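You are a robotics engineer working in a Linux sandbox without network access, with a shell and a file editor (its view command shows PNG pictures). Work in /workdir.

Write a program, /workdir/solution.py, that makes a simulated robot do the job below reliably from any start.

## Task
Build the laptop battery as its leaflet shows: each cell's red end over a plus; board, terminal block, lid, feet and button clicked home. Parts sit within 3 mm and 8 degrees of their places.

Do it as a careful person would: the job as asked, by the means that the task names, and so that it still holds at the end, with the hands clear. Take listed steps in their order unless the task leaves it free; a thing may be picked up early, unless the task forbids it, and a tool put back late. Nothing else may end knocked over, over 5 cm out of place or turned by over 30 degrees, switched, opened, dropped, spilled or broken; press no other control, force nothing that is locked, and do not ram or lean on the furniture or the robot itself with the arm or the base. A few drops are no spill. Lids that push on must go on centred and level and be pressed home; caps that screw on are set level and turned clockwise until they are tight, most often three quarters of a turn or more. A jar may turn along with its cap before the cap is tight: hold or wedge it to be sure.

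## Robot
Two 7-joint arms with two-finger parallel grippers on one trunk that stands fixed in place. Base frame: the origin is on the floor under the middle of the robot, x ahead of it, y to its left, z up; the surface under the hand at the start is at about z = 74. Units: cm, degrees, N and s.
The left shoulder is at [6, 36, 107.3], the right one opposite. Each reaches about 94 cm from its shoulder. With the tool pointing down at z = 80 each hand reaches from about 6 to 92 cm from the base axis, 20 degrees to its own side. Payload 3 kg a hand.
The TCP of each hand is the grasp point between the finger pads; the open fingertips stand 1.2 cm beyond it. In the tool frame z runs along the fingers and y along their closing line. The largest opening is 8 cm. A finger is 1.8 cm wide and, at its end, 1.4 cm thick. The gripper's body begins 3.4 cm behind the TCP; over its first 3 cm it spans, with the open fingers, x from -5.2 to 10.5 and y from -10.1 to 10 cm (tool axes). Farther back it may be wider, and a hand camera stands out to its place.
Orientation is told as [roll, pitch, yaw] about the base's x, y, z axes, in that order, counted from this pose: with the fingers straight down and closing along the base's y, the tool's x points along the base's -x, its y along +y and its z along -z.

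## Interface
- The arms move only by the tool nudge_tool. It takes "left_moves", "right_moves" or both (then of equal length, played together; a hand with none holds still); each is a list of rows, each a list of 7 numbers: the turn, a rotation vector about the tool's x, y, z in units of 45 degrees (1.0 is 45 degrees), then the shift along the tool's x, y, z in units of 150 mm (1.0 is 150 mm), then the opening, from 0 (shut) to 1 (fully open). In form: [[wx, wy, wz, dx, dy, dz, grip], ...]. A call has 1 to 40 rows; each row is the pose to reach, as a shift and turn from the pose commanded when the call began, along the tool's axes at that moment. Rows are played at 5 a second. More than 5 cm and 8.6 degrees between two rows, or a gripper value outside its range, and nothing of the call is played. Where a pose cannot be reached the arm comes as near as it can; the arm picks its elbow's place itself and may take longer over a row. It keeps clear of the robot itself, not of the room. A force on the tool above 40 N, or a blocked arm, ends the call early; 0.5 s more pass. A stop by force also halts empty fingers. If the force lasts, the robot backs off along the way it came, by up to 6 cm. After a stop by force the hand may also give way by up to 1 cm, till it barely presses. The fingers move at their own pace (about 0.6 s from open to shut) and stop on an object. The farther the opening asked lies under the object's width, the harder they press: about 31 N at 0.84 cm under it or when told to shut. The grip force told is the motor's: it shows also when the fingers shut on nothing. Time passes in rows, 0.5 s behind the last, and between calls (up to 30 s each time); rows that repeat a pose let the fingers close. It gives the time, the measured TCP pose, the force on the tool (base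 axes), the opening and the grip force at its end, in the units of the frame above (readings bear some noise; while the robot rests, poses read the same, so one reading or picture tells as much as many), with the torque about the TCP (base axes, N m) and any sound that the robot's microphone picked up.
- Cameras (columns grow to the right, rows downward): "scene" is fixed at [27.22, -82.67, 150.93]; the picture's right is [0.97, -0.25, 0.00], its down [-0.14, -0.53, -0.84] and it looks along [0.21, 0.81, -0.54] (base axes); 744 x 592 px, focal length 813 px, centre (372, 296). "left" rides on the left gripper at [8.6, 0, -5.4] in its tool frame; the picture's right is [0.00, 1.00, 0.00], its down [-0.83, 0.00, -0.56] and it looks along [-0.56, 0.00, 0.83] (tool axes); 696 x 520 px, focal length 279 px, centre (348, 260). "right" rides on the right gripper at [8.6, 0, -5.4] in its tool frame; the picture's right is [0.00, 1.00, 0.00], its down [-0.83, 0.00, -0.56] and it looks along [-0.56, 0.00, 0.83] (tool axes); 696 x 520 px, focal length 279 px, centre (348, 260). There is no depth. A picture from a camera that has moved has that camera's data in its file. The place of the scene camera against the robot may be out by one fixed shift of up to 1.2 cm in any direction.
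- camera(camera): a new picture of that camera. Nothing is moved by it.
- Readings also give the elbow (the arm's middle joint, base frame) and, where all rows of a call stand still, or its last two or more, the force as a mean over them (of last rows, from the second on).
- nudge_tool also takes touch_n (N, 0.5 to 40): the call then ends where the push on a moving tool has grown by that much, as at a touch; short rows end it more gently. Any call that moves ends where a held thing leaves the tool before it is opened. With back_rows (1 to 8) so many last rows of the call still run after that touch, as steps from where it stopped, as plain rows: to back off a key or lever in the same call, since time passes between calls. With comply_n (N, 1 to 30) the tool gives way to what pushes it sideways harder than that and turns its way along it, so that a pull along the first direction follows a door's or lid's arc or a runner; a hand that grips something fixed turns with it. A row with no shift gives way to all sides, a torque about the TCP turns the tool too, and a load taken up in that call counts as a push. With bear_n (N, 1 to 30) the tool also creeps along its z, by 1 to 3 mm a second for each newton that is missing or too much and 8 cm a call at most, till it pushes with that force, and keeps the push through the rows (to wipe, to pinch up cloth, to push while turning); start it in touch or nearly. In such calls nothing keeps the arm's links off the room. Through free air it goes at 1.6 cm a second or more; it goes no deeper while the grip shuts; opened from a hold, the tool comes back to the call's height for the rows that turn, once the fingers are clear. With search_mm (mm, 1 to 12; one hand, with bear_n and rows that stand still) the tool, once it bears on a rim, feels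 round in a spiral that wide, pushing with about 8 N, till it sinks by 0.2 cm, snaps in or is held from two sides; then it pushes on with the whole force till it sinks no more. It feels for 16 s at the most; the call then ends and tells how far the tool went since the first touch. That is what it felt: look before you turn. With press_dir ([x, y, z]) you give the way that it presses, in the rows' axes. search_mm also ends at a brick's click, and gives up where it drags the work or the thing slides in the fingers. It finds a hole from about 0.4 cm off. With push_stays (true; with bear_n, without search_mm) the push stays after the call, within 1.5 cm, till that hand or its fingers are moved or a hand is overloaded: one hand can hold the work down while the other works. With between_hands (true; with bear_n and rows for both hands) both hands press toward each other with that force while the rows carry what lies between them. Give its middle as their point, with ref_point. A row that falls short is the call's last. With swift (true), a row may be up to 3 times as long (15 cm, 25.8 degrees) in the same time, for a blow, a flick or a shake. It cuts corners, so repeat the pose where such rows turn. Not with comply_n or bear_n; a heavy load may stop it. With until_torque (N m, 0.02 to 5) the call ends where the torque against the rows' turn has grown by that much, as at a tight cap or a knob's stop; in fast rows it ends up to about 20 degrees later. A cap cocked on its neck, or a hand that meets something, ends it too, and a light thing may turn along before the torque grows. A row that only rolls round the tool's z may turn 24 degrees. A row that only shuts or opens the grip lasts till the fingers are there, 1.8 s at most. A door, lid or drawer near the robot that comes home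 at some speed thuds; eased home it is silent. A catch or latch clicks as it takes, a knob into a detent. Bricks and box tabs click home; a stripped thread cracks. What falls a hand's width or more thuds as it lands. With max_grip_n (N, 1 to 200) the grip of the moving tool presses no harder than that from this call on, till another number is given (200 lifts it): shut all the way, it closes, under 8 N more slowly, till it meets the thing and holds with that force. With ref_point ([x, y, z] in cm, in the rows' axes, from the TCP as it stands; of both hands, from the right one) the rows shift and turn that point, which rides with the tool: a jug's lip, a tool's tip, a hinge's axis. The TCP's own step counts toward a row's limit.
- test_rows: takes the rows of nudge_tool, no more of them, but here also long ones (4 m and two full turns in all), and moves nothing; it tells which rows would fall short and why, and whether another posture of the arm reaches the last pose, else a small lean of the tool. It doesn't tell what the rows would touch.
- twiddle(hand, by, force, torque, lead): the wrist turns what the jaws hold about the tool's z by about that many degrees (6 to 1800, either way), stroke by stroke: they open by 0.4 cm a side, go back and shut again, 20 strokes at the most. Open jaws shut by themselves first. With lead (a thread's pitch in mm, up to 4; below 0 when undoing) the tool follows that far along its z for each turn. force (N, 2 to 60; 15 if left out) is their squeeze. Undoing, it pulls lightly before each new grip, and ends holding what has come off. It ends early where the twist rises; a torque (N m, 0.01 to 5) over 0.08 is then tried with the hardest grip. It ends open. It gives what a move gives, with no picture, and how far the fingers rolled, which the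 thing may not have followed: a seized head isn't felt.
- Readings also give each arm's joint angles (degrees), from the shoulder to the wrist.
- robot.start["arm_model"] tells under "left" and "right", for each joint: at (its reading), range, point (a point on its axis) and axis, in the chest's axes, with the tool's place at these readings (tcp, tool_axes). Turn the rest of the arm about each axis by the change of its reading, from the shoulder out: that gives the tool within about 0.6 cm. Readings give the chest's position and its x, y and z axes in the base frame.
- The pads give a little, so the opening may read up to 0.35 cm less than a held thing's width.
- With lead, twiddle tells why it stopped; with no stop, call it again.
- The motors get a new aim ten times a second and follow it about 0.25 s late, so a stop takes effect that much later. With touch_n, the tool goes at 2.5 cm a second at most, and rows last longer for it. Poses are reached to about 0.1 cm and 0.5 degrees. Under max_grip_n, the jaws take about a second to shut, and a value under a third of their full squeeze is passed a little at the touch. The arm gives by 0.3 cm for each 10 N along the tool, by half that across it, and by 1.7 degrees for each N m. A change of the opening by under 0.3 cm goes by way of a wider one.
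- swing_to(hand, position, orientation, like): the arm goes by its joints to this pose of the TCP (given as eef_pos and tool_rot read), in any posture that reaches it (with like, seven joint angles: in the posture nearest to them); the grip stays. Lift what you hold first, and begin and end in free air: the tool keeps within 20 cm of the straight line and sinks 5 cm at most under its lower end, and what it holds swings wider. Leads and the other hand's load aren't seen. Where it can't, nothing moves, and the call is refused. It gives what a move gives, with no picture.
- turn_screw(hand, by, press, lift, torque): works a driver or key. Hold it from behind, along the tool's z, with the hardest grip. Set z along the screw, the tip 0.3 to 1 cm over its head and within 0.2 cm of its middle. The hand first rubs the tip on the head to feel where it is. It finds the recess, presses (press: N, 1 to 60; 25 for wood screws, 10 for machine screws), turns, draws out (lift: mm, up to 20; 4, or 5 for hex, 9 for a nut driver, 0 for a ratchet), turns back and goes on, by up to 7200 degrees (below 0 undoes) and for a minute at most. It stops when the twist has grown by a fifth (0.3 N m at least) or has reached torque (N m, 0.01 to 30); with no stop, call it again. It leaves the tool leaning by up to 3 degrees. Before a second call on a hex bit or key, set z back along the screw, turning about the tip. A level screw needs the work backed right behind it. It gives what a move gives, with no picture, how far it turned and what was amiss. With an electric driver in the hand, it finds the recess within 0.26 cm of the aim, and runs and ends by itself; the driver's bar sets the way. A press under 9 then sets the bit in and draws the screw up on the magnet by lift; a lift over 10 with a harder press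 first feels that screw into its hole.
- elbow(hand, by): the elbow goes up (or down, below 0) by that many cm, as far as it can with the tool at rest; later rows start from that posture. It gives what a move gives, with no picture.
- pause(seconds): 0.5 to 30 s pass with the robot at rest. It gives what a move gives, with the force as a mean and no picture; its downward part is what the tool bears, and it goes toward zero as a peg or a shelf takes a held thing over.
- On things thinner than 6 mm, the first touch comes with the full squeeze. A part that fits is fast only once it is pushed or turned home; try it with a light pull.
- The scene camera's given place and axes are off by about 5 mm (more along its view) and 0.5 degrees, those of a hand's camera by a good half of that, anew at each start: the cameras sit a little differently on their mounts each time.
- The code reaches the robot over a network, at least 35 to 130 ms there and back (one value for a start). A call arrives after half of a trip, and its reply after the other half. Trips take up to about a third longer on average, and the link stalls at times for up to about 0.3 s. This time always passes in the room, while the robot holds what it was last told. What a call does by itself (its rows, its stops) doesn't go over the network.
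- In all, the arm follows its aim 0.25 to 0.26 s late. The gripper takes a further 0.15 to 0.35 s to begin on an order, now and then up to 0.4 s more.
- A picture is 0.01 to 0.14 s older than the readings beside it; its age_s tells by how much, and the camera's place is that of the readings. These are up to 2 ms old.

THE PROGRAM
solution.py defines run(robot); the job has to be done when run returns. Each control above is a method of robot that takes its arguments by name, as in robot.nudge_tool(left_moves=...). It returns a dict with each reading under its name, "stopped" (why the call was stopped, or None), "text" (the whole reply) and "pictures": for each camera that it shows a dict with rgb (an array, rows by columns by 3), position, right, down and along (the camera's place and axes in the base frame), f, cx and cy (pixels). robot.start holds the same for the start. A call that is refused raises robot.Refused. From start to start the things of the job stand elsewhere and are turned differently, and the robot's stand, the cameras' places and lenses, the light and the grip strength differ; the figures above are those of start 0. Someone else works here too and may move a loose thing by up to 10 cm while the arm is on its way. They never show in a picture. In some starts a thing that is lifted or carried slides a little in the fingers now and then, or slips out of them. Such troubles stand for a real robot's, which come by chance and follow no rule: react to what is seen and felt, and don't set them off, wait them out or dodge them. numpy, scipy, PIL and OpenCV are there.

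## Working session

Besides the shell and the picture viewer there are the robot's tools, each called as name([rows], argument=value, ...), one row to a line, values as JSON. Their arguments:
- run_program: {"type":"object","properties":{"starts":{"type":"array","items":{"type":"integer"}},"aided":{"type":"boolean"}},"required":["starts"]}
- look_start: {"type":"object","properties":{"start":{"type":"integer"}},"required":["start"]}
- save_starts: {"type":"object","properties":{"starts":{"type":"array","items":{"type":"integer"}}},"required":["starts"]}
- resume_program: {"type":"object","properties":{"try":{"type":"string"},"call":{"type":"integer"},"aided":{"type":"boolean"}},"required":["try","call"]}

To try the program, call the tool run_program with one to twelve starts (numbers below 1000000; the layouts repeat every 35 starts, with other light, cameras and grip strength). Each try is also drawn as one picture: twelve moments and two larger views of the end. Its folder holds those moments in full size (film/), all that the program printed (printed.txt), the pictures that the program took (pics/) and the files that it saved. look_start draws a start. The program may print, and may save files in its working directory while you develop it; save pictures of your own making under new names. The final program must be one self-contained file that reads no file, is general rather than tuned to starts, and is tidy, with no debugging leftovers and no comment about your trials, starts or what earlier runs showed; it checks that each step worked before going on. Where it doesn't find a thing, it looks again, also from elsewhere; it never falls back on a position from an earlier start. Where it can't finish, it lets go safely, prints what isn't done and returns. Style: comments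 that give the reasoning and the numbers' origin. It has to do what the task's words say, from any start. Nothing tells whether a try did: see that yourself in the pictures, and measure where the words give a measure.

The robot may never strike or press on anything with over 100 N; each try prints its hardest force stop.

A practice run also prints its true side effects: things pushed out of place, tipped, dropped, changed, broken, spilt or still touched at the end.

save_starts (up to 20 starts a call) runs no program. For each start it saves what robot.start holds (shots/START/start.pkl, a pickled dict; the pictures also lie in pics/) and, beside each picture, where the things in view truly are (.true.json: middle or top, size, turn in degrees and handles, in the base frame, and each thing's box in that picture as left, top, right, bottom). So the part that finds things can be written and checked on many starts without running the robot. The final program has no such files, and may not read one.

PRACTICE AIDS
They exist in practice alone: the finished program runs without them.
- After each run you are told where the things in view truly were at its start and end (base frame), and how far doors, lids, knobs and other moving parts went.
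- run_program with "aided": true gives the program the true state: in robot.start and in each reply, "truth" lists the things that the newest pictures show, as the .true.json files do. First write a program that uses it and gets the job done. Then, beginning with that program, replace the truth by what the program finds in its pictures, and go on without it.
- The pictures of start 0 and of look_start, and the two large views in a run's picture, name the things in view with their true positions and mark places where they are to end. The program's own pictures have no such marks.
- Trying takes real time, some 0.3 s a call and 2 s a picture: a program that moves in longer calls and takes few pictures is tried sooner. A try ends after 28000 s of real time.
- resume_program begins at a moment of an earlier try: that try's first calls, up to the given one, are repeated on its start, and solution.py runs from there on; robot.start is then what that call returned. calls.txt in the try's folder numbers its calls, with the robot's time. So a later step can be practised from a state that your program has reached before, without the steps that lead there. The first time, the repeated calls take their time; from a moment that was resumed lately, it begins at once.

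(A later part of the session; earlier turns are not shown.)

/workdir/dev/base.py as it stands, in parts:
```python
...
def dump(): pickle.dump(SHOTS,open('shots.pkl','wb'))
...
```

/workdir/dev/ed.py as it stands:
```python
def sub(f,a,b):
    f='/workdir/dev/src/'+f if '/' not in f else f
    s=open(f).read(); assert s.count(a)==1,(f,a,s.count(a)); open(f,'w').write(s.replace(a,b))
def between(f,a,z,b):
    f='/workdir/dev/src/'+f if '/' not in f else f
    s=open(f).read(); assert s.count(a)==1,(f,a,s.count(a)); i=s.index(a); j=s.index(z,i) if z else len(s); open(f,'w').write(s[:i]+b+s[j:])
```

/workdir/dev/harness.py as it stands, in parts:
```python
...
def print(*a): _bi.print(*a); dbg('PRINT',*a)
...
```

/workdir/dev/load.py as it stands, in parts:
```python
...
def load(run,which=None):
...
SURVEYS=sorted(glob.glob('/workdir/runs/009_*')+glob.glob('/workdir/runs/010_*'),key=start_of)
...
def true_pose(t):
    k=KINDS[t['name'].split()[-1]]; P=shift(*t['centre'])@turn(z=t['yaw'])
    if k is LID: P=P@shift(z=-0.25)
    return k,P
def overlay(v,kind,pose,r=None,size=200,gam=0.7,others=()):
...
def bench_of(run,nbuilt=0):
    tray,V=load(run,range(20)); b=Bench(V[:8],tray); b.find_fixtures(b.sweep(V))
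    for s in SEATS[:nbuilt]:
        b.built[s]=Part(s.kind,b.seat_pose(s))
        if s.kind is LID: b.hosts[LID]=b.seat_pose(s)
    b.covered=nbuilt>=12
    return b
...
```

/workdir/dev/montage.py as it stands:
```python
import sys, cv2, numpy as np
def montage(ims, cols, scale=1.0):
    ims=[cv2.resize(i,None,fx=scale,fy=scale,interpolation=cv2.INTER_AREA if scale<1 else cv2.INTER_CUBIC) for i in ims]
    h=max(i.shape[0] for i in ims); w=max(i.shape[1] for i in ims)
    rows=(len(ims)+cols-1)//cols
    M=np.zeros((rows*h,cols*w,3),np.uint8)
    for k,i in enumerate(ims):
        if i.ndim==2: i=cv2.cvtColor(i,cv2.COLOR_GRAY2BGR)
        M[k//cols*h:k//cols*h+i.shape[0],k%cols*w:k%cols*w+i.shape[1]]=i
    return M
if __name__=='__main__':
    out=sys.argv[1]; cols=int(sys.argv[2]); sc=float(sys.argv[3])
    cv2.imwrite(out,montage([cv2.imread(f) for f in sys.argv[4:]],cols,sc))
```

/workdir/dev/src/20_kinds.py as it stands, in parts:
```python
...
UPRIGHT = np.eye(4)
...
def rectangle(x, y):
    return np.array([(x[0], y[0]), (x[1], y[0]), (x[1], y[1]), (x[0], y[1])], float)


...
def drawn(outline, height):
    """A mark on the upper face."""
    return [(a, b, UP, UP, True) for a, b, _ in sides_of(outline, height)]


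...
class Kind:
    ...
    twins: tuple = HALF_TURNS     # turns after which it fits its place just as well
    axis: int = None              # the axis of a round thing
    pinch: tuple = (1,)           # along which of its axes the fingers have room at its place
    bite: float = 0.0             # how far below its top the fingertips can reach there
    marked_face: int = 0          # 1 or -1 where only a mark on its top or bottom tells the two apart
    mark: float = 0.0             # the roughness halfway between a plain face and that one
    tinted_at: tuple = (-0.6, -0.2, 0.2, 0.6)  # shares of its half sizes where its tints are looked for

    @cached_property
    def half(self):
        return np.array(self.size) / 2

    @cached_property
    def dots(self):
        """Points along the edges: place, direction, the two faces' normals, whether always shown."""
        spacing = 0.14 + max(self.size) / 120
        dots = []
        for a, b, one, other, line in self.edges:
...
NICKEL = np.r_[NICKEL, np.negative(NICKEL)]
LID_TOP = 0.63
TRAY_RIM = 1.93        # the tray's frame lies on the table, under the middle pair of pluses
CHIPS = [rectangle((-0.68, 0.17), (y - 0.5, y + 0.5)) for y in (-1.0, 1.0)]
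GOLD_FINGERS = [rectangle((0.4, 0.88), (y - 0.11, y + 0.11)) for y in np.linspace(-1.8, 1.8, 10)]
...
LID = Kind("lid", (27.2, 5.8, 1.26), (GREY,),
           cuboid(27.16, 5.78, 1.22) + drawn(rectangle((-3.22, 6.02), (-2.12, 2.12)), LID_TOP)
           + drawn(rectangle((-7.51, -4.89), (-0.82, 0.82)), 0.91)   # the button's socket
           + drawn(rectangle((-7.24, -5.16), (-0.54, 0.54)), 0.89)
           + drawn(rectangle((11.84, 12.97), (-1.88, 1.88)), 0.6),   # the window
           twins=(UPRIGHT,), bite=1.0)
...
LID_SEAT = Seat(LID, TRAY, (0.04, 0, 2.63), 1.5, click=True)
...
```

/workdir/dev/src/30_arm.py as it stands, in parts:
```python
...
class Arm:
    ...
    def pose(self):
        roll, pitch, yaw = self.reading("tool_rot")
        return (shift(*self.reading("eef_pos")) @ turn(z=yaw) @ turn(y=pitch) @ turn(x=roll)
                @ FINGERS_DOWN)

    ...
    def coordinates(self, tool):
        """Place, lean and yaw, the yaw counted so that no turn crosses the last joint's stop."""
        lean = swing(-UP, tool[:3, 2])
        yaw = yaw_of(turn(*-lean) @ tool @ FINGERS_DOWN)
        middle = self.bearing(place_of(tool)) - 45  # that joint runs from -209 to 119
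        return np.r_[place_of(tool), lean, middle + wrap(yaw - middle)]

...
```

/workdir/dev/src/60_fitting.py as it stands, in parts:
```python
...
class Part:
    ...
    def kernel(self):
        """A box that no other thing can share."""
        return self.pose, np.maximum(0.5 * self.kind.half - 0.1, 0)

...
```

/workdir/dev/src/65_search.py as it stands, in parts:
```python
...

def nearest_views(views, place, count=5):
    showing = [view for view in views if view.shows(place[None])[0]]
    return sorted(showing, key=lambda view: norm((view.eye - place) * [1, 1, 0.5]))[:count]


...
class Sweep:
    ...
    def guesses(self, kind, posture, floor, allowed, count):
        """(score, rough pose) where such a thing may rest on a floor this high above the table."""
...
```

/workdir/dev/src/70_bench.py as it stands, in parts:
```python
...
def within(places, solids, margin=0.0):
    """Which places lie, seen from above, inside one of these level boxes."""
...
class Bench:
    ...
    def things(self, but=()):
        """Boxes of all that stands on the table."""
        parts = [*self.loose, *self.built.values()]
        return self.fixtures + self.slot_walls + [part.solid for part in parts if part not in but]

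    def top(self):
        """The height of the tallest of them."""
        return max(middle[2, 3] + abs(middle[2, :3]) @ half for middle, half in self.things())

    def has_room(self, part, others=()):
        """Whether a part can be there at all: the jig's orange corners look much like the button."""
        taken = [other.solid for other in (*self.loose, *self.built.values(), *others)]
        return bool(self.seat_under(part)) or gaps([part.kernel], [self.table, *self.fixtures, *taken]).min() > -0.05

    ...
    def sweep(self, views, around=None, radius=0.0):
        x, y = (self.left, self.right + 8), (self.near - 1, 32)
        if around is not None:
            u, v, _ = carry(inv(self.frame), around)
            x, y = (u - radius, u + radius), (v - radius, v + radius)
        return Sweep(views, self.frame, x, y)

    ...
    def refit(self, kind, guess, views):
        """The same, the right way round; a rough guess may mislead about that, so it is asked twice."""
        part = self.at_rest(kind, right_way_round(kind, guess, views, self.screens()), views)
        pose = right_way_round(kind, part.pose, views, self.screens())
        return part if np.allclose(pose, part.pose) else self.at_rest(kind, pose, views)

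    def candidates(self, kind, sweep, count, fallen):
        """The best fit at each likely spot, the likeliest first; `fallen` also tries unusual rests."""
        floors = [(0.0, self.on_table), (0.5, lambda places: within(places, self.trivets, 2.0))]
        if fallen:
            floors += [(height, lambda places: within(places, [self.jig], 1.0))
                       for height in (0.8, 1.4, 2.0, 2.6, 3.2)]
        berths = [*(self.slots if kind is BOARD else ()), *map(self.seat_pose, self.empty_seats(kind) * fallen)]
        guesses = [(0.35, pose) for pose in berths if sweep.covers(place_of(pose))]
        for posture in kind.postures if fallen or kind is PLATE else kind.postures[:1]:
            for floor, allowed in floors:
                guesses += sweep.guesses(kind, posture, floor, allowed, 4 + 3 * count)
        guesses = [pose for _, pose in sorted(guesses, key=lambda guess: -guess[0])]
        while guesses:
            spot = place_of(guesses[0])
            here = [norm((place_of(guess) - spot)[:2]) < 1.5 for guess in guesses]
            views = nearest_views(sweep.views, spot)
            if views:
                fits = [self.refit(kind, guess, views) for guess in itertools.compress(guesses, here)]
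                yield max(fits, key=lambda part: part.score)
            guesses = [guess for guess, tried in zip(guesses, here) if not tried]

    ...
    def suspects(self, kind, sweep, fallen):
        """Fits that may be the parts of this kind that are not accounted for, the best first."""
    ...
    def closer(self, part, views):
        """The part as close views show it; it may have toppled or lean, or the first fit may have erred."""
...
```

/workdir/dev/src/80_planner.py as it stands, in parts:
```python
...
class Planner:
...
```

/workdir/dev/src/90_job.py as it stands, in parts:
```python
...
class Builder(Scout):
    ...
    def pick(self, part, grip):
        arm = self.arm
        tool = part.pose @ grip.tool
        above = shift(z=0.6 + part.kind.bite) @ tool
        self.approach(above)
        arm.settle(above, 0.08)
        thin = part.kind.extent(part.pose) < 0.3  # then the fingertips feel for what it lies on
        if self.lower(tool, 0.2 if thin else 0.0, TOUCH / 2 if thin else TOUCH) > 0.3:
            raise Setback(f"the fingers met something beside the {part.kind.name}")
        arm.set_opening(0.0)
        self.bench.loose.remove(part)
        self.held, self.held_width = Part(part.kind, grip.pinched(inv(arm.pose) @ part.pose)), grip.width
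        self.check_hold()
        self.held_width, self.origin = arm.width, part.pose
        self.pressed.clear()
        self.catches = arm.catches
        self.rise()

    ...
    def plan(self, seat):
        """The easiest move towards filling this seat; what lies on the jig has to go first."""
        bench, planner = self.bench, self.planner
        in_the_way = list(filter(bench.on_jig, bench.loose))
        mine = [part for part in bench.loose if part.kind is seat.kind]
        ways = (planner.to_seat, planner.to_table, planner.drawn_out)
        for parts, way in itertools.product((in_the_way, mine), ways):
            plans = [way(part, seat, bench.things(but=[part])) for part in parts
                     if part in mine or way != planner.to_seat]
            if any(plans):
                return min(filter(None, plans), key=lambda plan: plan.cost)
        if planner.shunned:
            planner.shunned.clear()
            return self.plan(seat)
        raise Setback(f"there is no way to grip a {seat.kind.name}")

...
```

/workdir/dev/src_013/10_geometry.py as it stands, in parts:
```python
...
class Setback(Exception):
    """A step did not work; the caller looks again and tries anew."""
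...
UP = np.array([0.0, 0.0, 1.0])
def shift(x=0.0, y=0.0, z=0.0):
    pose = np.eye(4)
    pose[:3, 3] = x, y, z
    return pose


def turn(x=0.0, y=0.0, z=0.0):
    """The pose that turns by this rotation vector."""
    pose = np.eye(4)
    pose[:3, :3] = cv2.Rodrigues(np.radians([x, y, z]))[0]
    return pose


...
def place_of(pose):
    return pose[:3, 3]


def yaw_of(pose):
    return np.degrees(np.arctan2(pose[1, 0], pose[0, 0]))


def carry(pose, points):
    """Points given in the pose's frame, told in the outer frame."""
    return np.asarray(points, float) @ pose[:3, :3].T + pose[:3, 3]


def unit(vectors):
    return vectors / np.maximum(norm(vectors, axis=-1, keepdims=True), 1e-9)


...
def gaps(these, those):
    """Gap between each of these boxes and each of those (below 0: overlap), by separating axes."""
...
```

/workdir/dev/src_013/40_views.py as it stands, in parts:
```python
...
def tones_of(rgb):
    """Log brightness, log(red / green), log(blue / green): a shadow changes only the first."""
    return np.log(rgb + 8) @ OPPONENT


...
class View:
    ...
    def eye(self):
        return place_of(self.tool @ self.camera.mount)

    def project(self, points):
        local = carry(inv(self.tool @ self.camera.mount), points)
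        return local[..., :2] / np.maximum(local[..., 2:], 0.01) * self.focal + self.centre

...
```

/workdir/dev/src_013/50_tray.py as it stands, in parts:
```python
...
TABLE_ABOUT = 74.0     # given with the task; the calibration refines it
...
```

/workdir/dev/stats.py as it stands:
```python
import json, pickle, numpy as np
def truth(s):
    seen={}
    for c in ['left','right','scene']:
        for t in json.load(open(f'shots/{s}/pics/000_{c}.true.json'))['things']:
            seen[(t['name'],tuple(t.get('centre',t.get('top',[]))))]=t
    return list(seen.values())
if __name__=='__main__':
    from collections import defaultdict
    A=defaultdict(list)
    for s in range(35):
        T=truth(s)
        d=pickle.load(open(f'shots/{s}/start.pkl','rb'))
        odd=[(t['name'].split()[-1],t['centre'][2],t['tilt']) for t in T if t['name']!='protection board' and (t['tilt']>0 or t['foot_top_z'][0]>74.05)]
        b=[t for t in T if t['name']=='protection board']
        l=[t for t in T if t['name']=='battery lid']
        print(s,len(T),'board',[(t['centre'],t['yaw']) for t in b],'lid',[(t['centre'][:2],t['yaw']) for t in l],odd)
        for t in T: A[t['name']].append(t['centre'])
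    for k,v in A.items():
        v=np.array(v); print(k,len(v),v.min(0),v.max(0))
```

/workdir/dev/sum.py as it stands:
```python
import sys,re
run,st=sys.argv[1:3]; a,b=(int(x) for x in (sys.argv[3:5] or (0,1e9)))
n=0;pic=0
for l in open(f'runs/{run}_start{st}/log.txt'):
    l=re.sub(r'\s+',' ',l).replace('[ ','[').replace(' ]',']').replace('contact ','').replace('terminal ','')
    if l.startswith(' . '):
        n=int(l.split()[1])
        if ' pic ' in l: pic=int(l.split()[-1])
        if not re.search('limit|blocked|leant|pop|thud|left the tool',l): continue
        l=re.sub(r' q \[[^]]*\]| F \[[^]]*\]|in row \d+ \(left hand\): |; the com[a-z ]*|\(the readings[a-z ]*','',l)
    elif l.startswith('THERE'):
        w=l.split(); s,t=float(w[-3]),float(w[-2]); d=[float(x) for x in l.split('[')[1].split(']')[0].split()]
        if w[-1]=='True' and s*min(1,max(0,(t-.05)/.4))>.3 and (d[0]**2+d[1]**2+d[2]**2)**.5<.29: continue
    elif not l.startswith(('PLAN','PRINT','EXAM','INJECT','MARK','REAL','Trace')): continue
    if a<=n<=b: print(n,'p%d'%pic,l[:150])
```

View /workdir/out/a.png

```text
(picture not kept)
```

```bash
cd /workdir && export OMP_NUM_THREADS=1 && python dev/sum.py 017 29 | grep -n -A14 "PLAN lid" | head -30; cat > dev/t_lid.py <<'E'
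exec(open('dev/load.py').read())
run='runs/017_start29'; b=bench_of(run,12); b.covered=True
tray,V=load(run,range(60,63))
t=[t for t in V[0].truth if t['name'].endswith('lid')][0]; print(t['centre'],t['yaw'],t['tilt'])
T=true_pose(t)[1]
sw=b.sweep(V,place_of(T)+[0,6,0],15)
for fl in (0.8,2.0,2.6,3.2):
    for s,g in sw.guesses(LID,UPRIGHT,fl,lambda p:within(p,[b.jig],1.0),7): 
        q=b.refit(LID,g,V); print(fl,round(float(s),2),place_of(g),round(yaw_of(g)),'->',q.place,round(yaw_of(q.pose)),round(q.support,2),round(q.tint,2),b.has_room(q))
q=b.refit(LID,T,V); print('from truth',q.place,yaw_of(q.pose),q.pose[:3,2],q.support,q.tint,b.has_room(q))
E
python dev/t_lid.py
```

```text
14:305 p58 PLAN lid True 6.16 [76.61 15.17 76.39 0.13 -0.12 0. -4.73] 2.62 
15-314 p59  . 314 t524 [63.76, 31.33, 81.32] [0.1, -0.2, -176.6] w 0.0 e 44 the held thing left the tool
16-314 p59 PRINT Looking again, as the hand did not arrive (stopped in row 7 (left hand): the held thing left the tool; the commanded pose is now the measured on
17-329 p66 EXAMINED lid [63.75 25.27 76.98] 0.23 
18-337 p70 EXAMINED lid [65.46 25.23 77.53] 0.21 
19-373 p86 EXAMINED lid [63.59 29.74 78.14] 0.23 
20-381 p90 EXAMINED lid [61.42 26.11 77.77] 0.22 
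21-443 p121 EXAMINED lid [61.46 26.58 77.74] 0.25 
22-475 p137 EXAMINED lid [62.18 29.68 77.16] 0.26 
23-489 p144 EXAMINED lid [63.61 25.16 77.08] 0.31 
24-521 p160 EXAMINED lid [61.41 26.09 77.83] 0.22 
25-529 p164 EXAMINED lid [63.54 30.01 77.45] 0.22 
26-561 p180 EXAMINED lid [61.83 29.68 77.29] 0.22 
27-575 p187 EXAMINED lid [63.54 25.46 77.1] 0.27 
28-607 p203 EXAMINED lid [61.52 26.47 77.66] 0.24 
[65.5, 24.6, 78.0] -83.0 34
0.8 0.54 [65.   27.6  75.36] -82 -> [64.68 27.47 75.64] -82 0.17 0.93 False
0.8 0.39 [59.5  27.59 75.36] 81 -> [59.38 27.71 75.03] -99 0.08 0.56 False
0.8 0.37 [62.   27.6  75.36] 89 -> [62.28 27.33 75.62] -90 0.27 0.86 False
0.8 0.33 [63.5  31.1  75.36] -72 -> [63.72 31.44 75.4 ] -71 0.11 0.85 False
0.8 0.24 [62.01 24.1  75.36] -90 -> [62.3  24.32 75.74] -90 0.23 0.92 False
0.8 0.21 [60.   31.09 75.36] 71 -> [60.28 31.07 75.28] -109 0.07 0.55 False
0.8 0.2 [67.   30.6  75.36] 76 -> [66.83 30.73 75.42] -103 0.08 0.75 False
2.0 0.53 [65.5  26.6  76.56] -87 -> [65.55 26.44 76.81] -87 0.19 0.93 False
2.0 0.48 [63.5  26.6  76.56] 79 -> [63.47 26.43 76.59] -101 0.12 0.84 False
2.0 0.36 [60.5  26.59 76.56] 73 -> [60.79 26.61 76.49] -106 0.1 0.64 False
2.0 0.35 [64.5  30.6  76.56] -87 -> [64.58 30.65 76.37] -86 0.16 0.92 False
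2.0 0.23 [62.01 23.6  76.56] 89 -> [62.36 23.38 76.01] -90 0.17 0.83 False
2.0 0.22 [59.5  30.09 76.56] -69 -> [59.7  30.13 76.6 ] 111 0.09 0.46 False
2.0 0.21 [66.01 16.1  76.56] 5 -> [66.4  16.06 76.23] 5 0.09 0.57 False
2.6 0.54 [65.5  26.6  77.16] -87 -> [65.49 26.92 77.09] -87 0.19 0.93 False
2.6 0.35 [62.   26.6  77.16] 89 -> [62.41 26.83 76.94] -90 0.2 0.84 False
2.6 0.35 [60.5  26.59 77.16] 73 -> [60.72 26.44 77.02] -107 0.1 0.61 False
2.6 0.32 [65.   30.6  77.16] -90 -> [64.89 30.74 77.17] -90 0.14 0.88 True
2.6 0.28 [60.51 25.09 77.16] 73 -> [60.48 25.29 77.29] -107 0.08 0.59 True
2.6 0.23 [60.   30.59 77.16] -72 -> [59.6  30.62 77.24] 108 0.1 0.42 True
2.6 0.22 [62.5  30.6  77.16] 86 -> [62.58 30.34 76.83] -93 0.16 0.87 False
3.2 0.49 [65.   26.6  77.76] -90 -> [64.9  26.61 77.83] -90 0.17 0.92 True
3.2 0.4 [63.5  26.1  77.76] 79 -> [63.81 26.1  77.64] -101 0.12 0.75 True
3.2 0.31 [60.51 25.09 77.76] 73 -> [60.72 24.97 77.96] -107 0.08 0.58 True
3.2 0.25 [58.5  26.59 77.76] -87 -> [58.16 26.72 77.43] -90 0.14 0.41 True
3.2 0.24 [64.5  30.1  77.76] -87 -> [64.41 29.98 77.72] -87 0.13 0.93 True
3.2 0.23 [67.   29.6  77.76] 79 -> [67.28 29.84 77.72] -102 0.1 0.8 True
3.2 0.21 [64.51 21.6  77.76] -58 -> [64.27 21.6  77.76] 121 0.08 0.69 True
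from truth [65.51 24.6  77.57] -83.16717437538848 [ 0.03 -0.04  1.  ] 0.28202409774336085 0.9337360355535089 True
```

```bash
cd /workdir && export OMP_NUM_THREADS=1 && python - <<'E'
exec(open('dev/ed.py').read())
sub('20_kinds.py','drawn(rectangle((-3.22, 6.02), (-2.12, 2.12)), LID_TOP)','drawn(LABEL, LID_TOP)')
sub('20_kinds.py','LID_TOP = 0.63\n','LID_TOP = 0.63\nLABEL = rectangle((-3.22, 6.02), (-2.12, 2.12))\n')
sub('40_views.py','''    @cached_property
    def framed(self):''','''    def locate(self, points, pixels):
        """The pose of a flat thing whose points show at these pixels."""
        _, rotation, place = cv2.solvePnP(points, (pixels - self.centre) / self.focal, np.eye(3), None)
        return self.tool @ self.camera.mount @ shift(*place[:, 0]) @ turn(*np.degrees(rotation[:, 0]))

    @cached_property
    def framed(self):''')
sub('65_search.py','''def nearest_views(''','''def lids_by_label(view):
    """Rough poses of the lid, however it leans: its label is a bright quadrangle on a dark ground."""
    label = np.c_[LABEL, np.full(4, LID_TOP)]
    brightness = (tones_of(view.fine_rgb / np.float32(256)) - view.camera.table_tone)[..., 0]
    for level in (-0.45, -0.75):  # halfway between label and lid, in the light and in shade
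        for contour in cv2.findContours(np.uint8(brightness > level), cv2.RETR_LIST, cv2.CHAIN_APPROX_SIMPLE)[0]:
            outline = cv2.approxPolyDP(cv2.convexHull(contour, clockwise=True), 6, True)[:, 0]
            if len(outline) != 4 or cv2.contourArea(contour) < max(1200, 0.9 * cv2.contourArea(outline)):
                continue
            for pixels in (outline, np.roll(outline, 1, 0)):
                pose = view.locate(label, pixels)
                if abs(view.project(carry(pose, label)) - pixels).max() < 2 and abs(pose[2, 3] - TABLE_ABOUT - 3) < 5:
                    yield pose


def nearest_views(''')
sub('70_bench.py','''        for posture in kind.postures if fallen''','''        if kind is LID and fallen:
            guesses += [(1.0, pose) for view in sweep.views for pose in lids_by_label(view)]
        for posture in kind.postures if fallen''')
E
cat > dev/t_lid.py <<'E'
exec(open('dev/load.py').read())
run='runs/017_start29'; b=bench_of(run,12); b.covered=True
tray,V=load(run,range(60,83))
t=[t for t in V[0].truth if t['name'].endswith('lid')][0]; print(t['centre'],t['yaw'],t['tilt'])
T=true_pose(t)[1]
t0=time.time()
for v in V[:14]:
    print(v.k,*['%s %s'%(place_of(g),g[:3,2]) for g in lids_by_label(v)])
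print(time.time()-t0)
sw=b.sweep(V[:3],place_of(T)+[0,6,0],15)
for q in b.suspects(LID,sw,True):
    print(q.place,yaw_of(q.pose),q.pose[:3,2],q.score)
    q=b.closer(q,V[3:7]); print(q and (q.place,yaw_of(q.pose),q.pose[:3,2],q.score))
pickle.dump(q.pose,open('out/lid.pkl','wb'))
n=0
for run in SURVEYS[::3]:
    tray,V=load(run,range(20)); t=[t for v in V for t in v.truth if t['name'].endswith('lid')][0]
    e=[norm(place_of(g)-t['centre']) for v in V for g in lids_by_label(v)]
    print(run,len(e),sum(x<1 for x in e))
E
python dev/t_lid.py; cat dev/t_plan.py | head -40
```

```text
[65.5, 24.6, 78.0] -83.0 34
60 [65.63 21.67 77.22] [0.56 0.   0.83]
61
62 [65.42 24.61 77.59] [ 0.56 -0.    0.83]
63 [65.68 21.87 77.24] [ 0.56 -0.01  0.83] [65.72 21.82 77.5 ] [0.55 0.   0.84]
64 [65.62 21.82 77.14] [0.52 0.01 0.85] [65.68 21.83 77.46] [ 0.56 -0.    0.83]
65 [65.71 21.69 77.23] [ 0.55 -0.    0.84]
66 [65.46 24.56 77.54] [ 0.56 -0.01  0.83]
67 [65.68 21.88 77.24] [ 0.57 -0.02  0.82] [65.67 21.91 77.34] [0.55 0.01 0.84]
68 [65.61 21.8  77.23] [0.56 0.04 0.83]
69 [65.7  21.68 77.24] [ 0.55 -0.01  0.84] [65.7  21.78 77.37] [ 0.55 -0.01  0.84]
70 [65.43 24.56 77.69] [ 0.57 -0.01  0.82]
71
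72 [96.34 13.36 74.  ] [-0.87 -0.1  -0.49] [96.85 13.51 73.65] [-0.87 -0.11 -0.48]
73 [91.58 18.24 75.06] [-0.94  0.3  -0.15]
0.2619469165802002
[63.75 25.27 76.97] -89.99309988531769 [ 0.02 -0.01  1.  ] 0.23544441021511453
None
exec(open('dev/load.py').read())
class FakeRobot:
    def __init__(s,n): s.start=pickle.load(open(f'shots/{n%35}/start.pkl','rb'))
def bench_of(run):
    f='out/bench_%d.pkl'%start_of(run)
    if not os.path.exists(f):
        tray,V=load(run,range(20)); B=Bench(V,tray); S=B.sweep(V); B.find_fixtures(S)
        for k in SEARCH_ORDER:
            for p in B.suspects(k,S,False):
                if B.missing(k) and B.has_room(p): B.loose.append(p)
        d=dict(B.__dict__); d['loose']=[(p.kind.name,p.pose) for p in B.loose]; d['hosts']=None; pickle.dump(d,open(f,'wb'))
    d=pickle.load(open(f,'rb')); B=Bench.__new__(Bench); B.__dict__=d
    B.loose=[Part(KINDS[n.split()[-1]],P) for n,P in d['loose']]; B.hosts={TRAY:B.frame}; B.hosts[LID]=B.seat_pose(SEATS[12]); return B
def builder_of(run):
    b=Builder(FakeRobot(start_of(run))); b.bench=bench_of(run); b.planner=Planner(b.arm,b.bench); return b
def describe(plan,b):
    c=b.arm.coordinates(plan.part.pose@plan.grip.tool); return '%s%.1f'%('' if plan.seat else 'R(u%.0f v%.0f d%.0f lean%.0f w%.1f)'%(*carry(inv(b.bench.frame),plan.part.place)[:2],norm((plan.part.place-b.arm.shoulder)[:2]),norm(c[3:6]),plan.grip.width),plan.grip.cost)
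def simulate(b,seats):
    B,PL,arm=b.bench,b.planner,b.arm; line=''
    for seat in seats:
        line+=' '+seat.kind.name.split()[-1][:2]+':'
        for it in range(5):
            try: plan=b.plan(seat)
            except Setback:
                p=[p for p in B.loose if p.kind is seat.kind][0]; line+='FAIL(u%.1f v%.1f d%.0f yaw%.0f)'%(*carry(inv(B.frame),p.place)[:2],norm((p.place-arm.shoulder)[:2]),yaw_of(p.pose)); B.loose.remove(p); break
            line+=describe(plan,b); 
            if plan.grip.closing is None: line+='DRAG%s'%(carry(inv(B.frame),place_of(plan.goal))[:2].round(),); plan.part.pose=plan.goal; continue
            held=Part(seat.kind,inv(plan.grip.holding))
            for P,g,h in ((plan.part.pose,plan.grip.tool,None),(plan.goal,plan.grip.holding,held)):
                t=P@g; g=PL.hover(t,[(P,seat.kind.half)] if h else []); b.held=h; arm.opening=plan.grip.opening; L=b.legs(g,t)
                line+='NOROUTE%s%s'%(arm.coordinates(g).round(),PL.airy(g,4)) if not L else '~'*(len(L[-1][1])-1)+('S%.0f'%L[1][0][2] if len(L)>1 else '')
                for q,way,_ in L:
                    for x in arm.path([arm.aim,*way]): q=arm.towards(q,x)
                    arm.aim=way[-1]; arm.reply['left_joint angles']=q
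            plan.part.pose=plan.goal if plan.seat else levelled(plan.goal)
            if plan.seat: B.loose.remove(plan.part); B.built[seat]=plan.part; break
        else: line+='LOOP'
    return line.replace(':0.0','')
if __name__=='__main__':
  runs={start_of(r)%35:r for r in sorted(glob.glob('runs/*'))[::-1] if r>'runs/009' and os.path.exists(r+'/cal.npz') and len(glob.glob(r+'/pics/*left.png'))>18}Traceback (most recent call last):
  File "/workdir/dev/t_lid.py", line 14, in <module>
    pickle.dump(q.pose,open('out/lid.pkl','wb'))
                ^^^^^^
AttributeError: 'NoneType' object has no attribute 'pose'
```

```bash
cd /workdir && export OMP_NUM_THREADS=1 && python - <<'E'
exec(open('dev/ed.py').read())
sub('65_search.py','''            for pixels in (outline, np.roll(outline, 1, 0)):
                pose = view.locate(label, pixels)
                if abs(view.project(carry(pose, label)) - pixels).max() < 2 and abs(pose[2, 3] - TABLE_ABOUT - 3) < 5:
''','''            for pixels in (np.roll(outline, first, 0) for first in range(4)):
                pose = view.locate(label, pixels)
                miss = abs(view.project(carry(pose, label)) - pixels).max()
                if miss < 2 and pose[2, 2] > 0.2 and -2 < pose[2, 3] - TABLE_ABOUT < 8:
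''')
E
sed -i 's/^for v in V\[:14\]:/for v in V[:0]:/' dev/t_lid.py; cat >> dev/t_lid.py <<'E'
class FakeRobot:
    def __init__(s,n): s.start=pickle.load(open(f'shots/{n%35}/start.pkl','rb'))
B=Builder(FakeRobot(29)); B.bench=b; B.planner=Planner(B.arm,b); b.loose=[q]
p=B.plan(LID_SEAT); print(p.cost,bool(p.seat),B.arm.coordinates(p.part.pose@p.grip.tool),p.grip.width,p.grip.opening)
E
python dev/t_lid.py
```

```text
[65.5, 24.6, 78.0] -83.0 34
1.6689300537109375e-06
[63.75 25.27 76.97] -89.99309988531769 [ 0.02 -0.01  1.  ] 0.23544441021511453
NoneTraceback (most recent call last):
  File "/workdir/dev/t_lid.py", line 14, in <module>
    pickle.dump(q.pose,open('out/lid.pkl','wb'))
                ^^^^^^
AttributeError: 'NoneType' object has no attribute 'pose'
```

```bash
cd /workdir && export OMP_NUM_THREADS=1 && cat > /tmp/a.py <<'E'
exec(open('dev/load.py').read())
run='runs/017_start29'; b=bench_of(run,12); b.covered=True
tray,V=load(run,range(60,67)); ims=[]
for v in V[:3]:
  for g in lids_by_label(v):
    q=b.refit(LID,g,V[:3]); print(place_of(g),q.place,q.pose[:3,2],q.support,q.tint,b.has_room(q),gaps([q.kernel],b.things()).min())
    if q.support>.4: best=q
cv2.imwrite('out/a.png',montage([overlay(v,LID,best.pose,size=600) for v in V[:2]],2))
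E
python /tmp/a.py
```

```text
[65.63 21.67 77.22] [65.69 21.86 77.5 ] [ 0.56 -0.02  0.83] 0.45179320860029965 0.9392430922479207 False -0.1387968653115772
[65.3  24.45 77.43] [65.36 24.61 77.75] [ 0.56 -0.02  0.83] 0.8004042060948169 0.9334864780351967 False -0.0753350974060818
[65.42 24.61 77.59] [65.36 24.61 77.75] [ 0.56 -0.02  0.83] 0.7984141849882688 0.933541822885915 False -0.0757823548447778
[65.78 21.84 77.33] [65.69 21.87 77.5 ] [ 0.56 -0.02  0.83] 0.45258203268493985 0.9392169861462498 False -0.1427200215398945
```

```bash
cd /workdir && export OMP_NUM_THREADS=1 && python - <<'E'
exec(open('dev/ed.py').read())
sub('60_fitting.py','''        """A box that no other thing can share."""
        return self.pose, np''','''        """A box that no other thing can share; the lid is hollow, so there it lies at the top."""
        return self.pose @ shift(z=LID_TOP * (self.kind is LID)), np''')
sub('90_job.py','''        above = shift(z=0.6 + part.kind.bite) @ tool
''','''        along_pads = unit(UP - tool[:3, 1] * tool[2, 1])
        above = shift(*along_pads * (0.6 + part.kind.bite)) @ tool
''')
sub('90_job.py','''        raise Setback(f"there is no way to grip a {seat.kind.name}")''','''        bench.loose.remove(mine[0])  # a new look may show it otherwise
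        self.mishap = mine[0].place
        raise Setback(f"there is no way to grip a {seat.kind.name}")''')
E
python dev/t_lid.py
```

```text
[65.5, 24.6, 78.0] -83.0 34
1.430511474609375e-06
[65.69 21.87 77.5 ] 96.97907804666593 [ 0.56 -0.02  0.83] 0.4525820326849397
(array([65.36, 24.59, 77.7 ]), np.float64(-83.03615495385162), array([ 0.55, -0.02,  0.83]), np.float64(0.8090148732023206))
/workdir/runs/009_start0 31 12
/workdir/runs/010_start3 28 13
/workdir/runs/010_start9 24 7
/workdir/runs/010_start17 28 12
/workdir/runs/010_start31 38 14
0.24983705432731151 True [ 65.84  24.58  78.42   0.95  33.61  -0.   -81.35] 5.8 7.199999999999999
```

```bash
cd /workdir && ./mk
```

```text
(no output)
```

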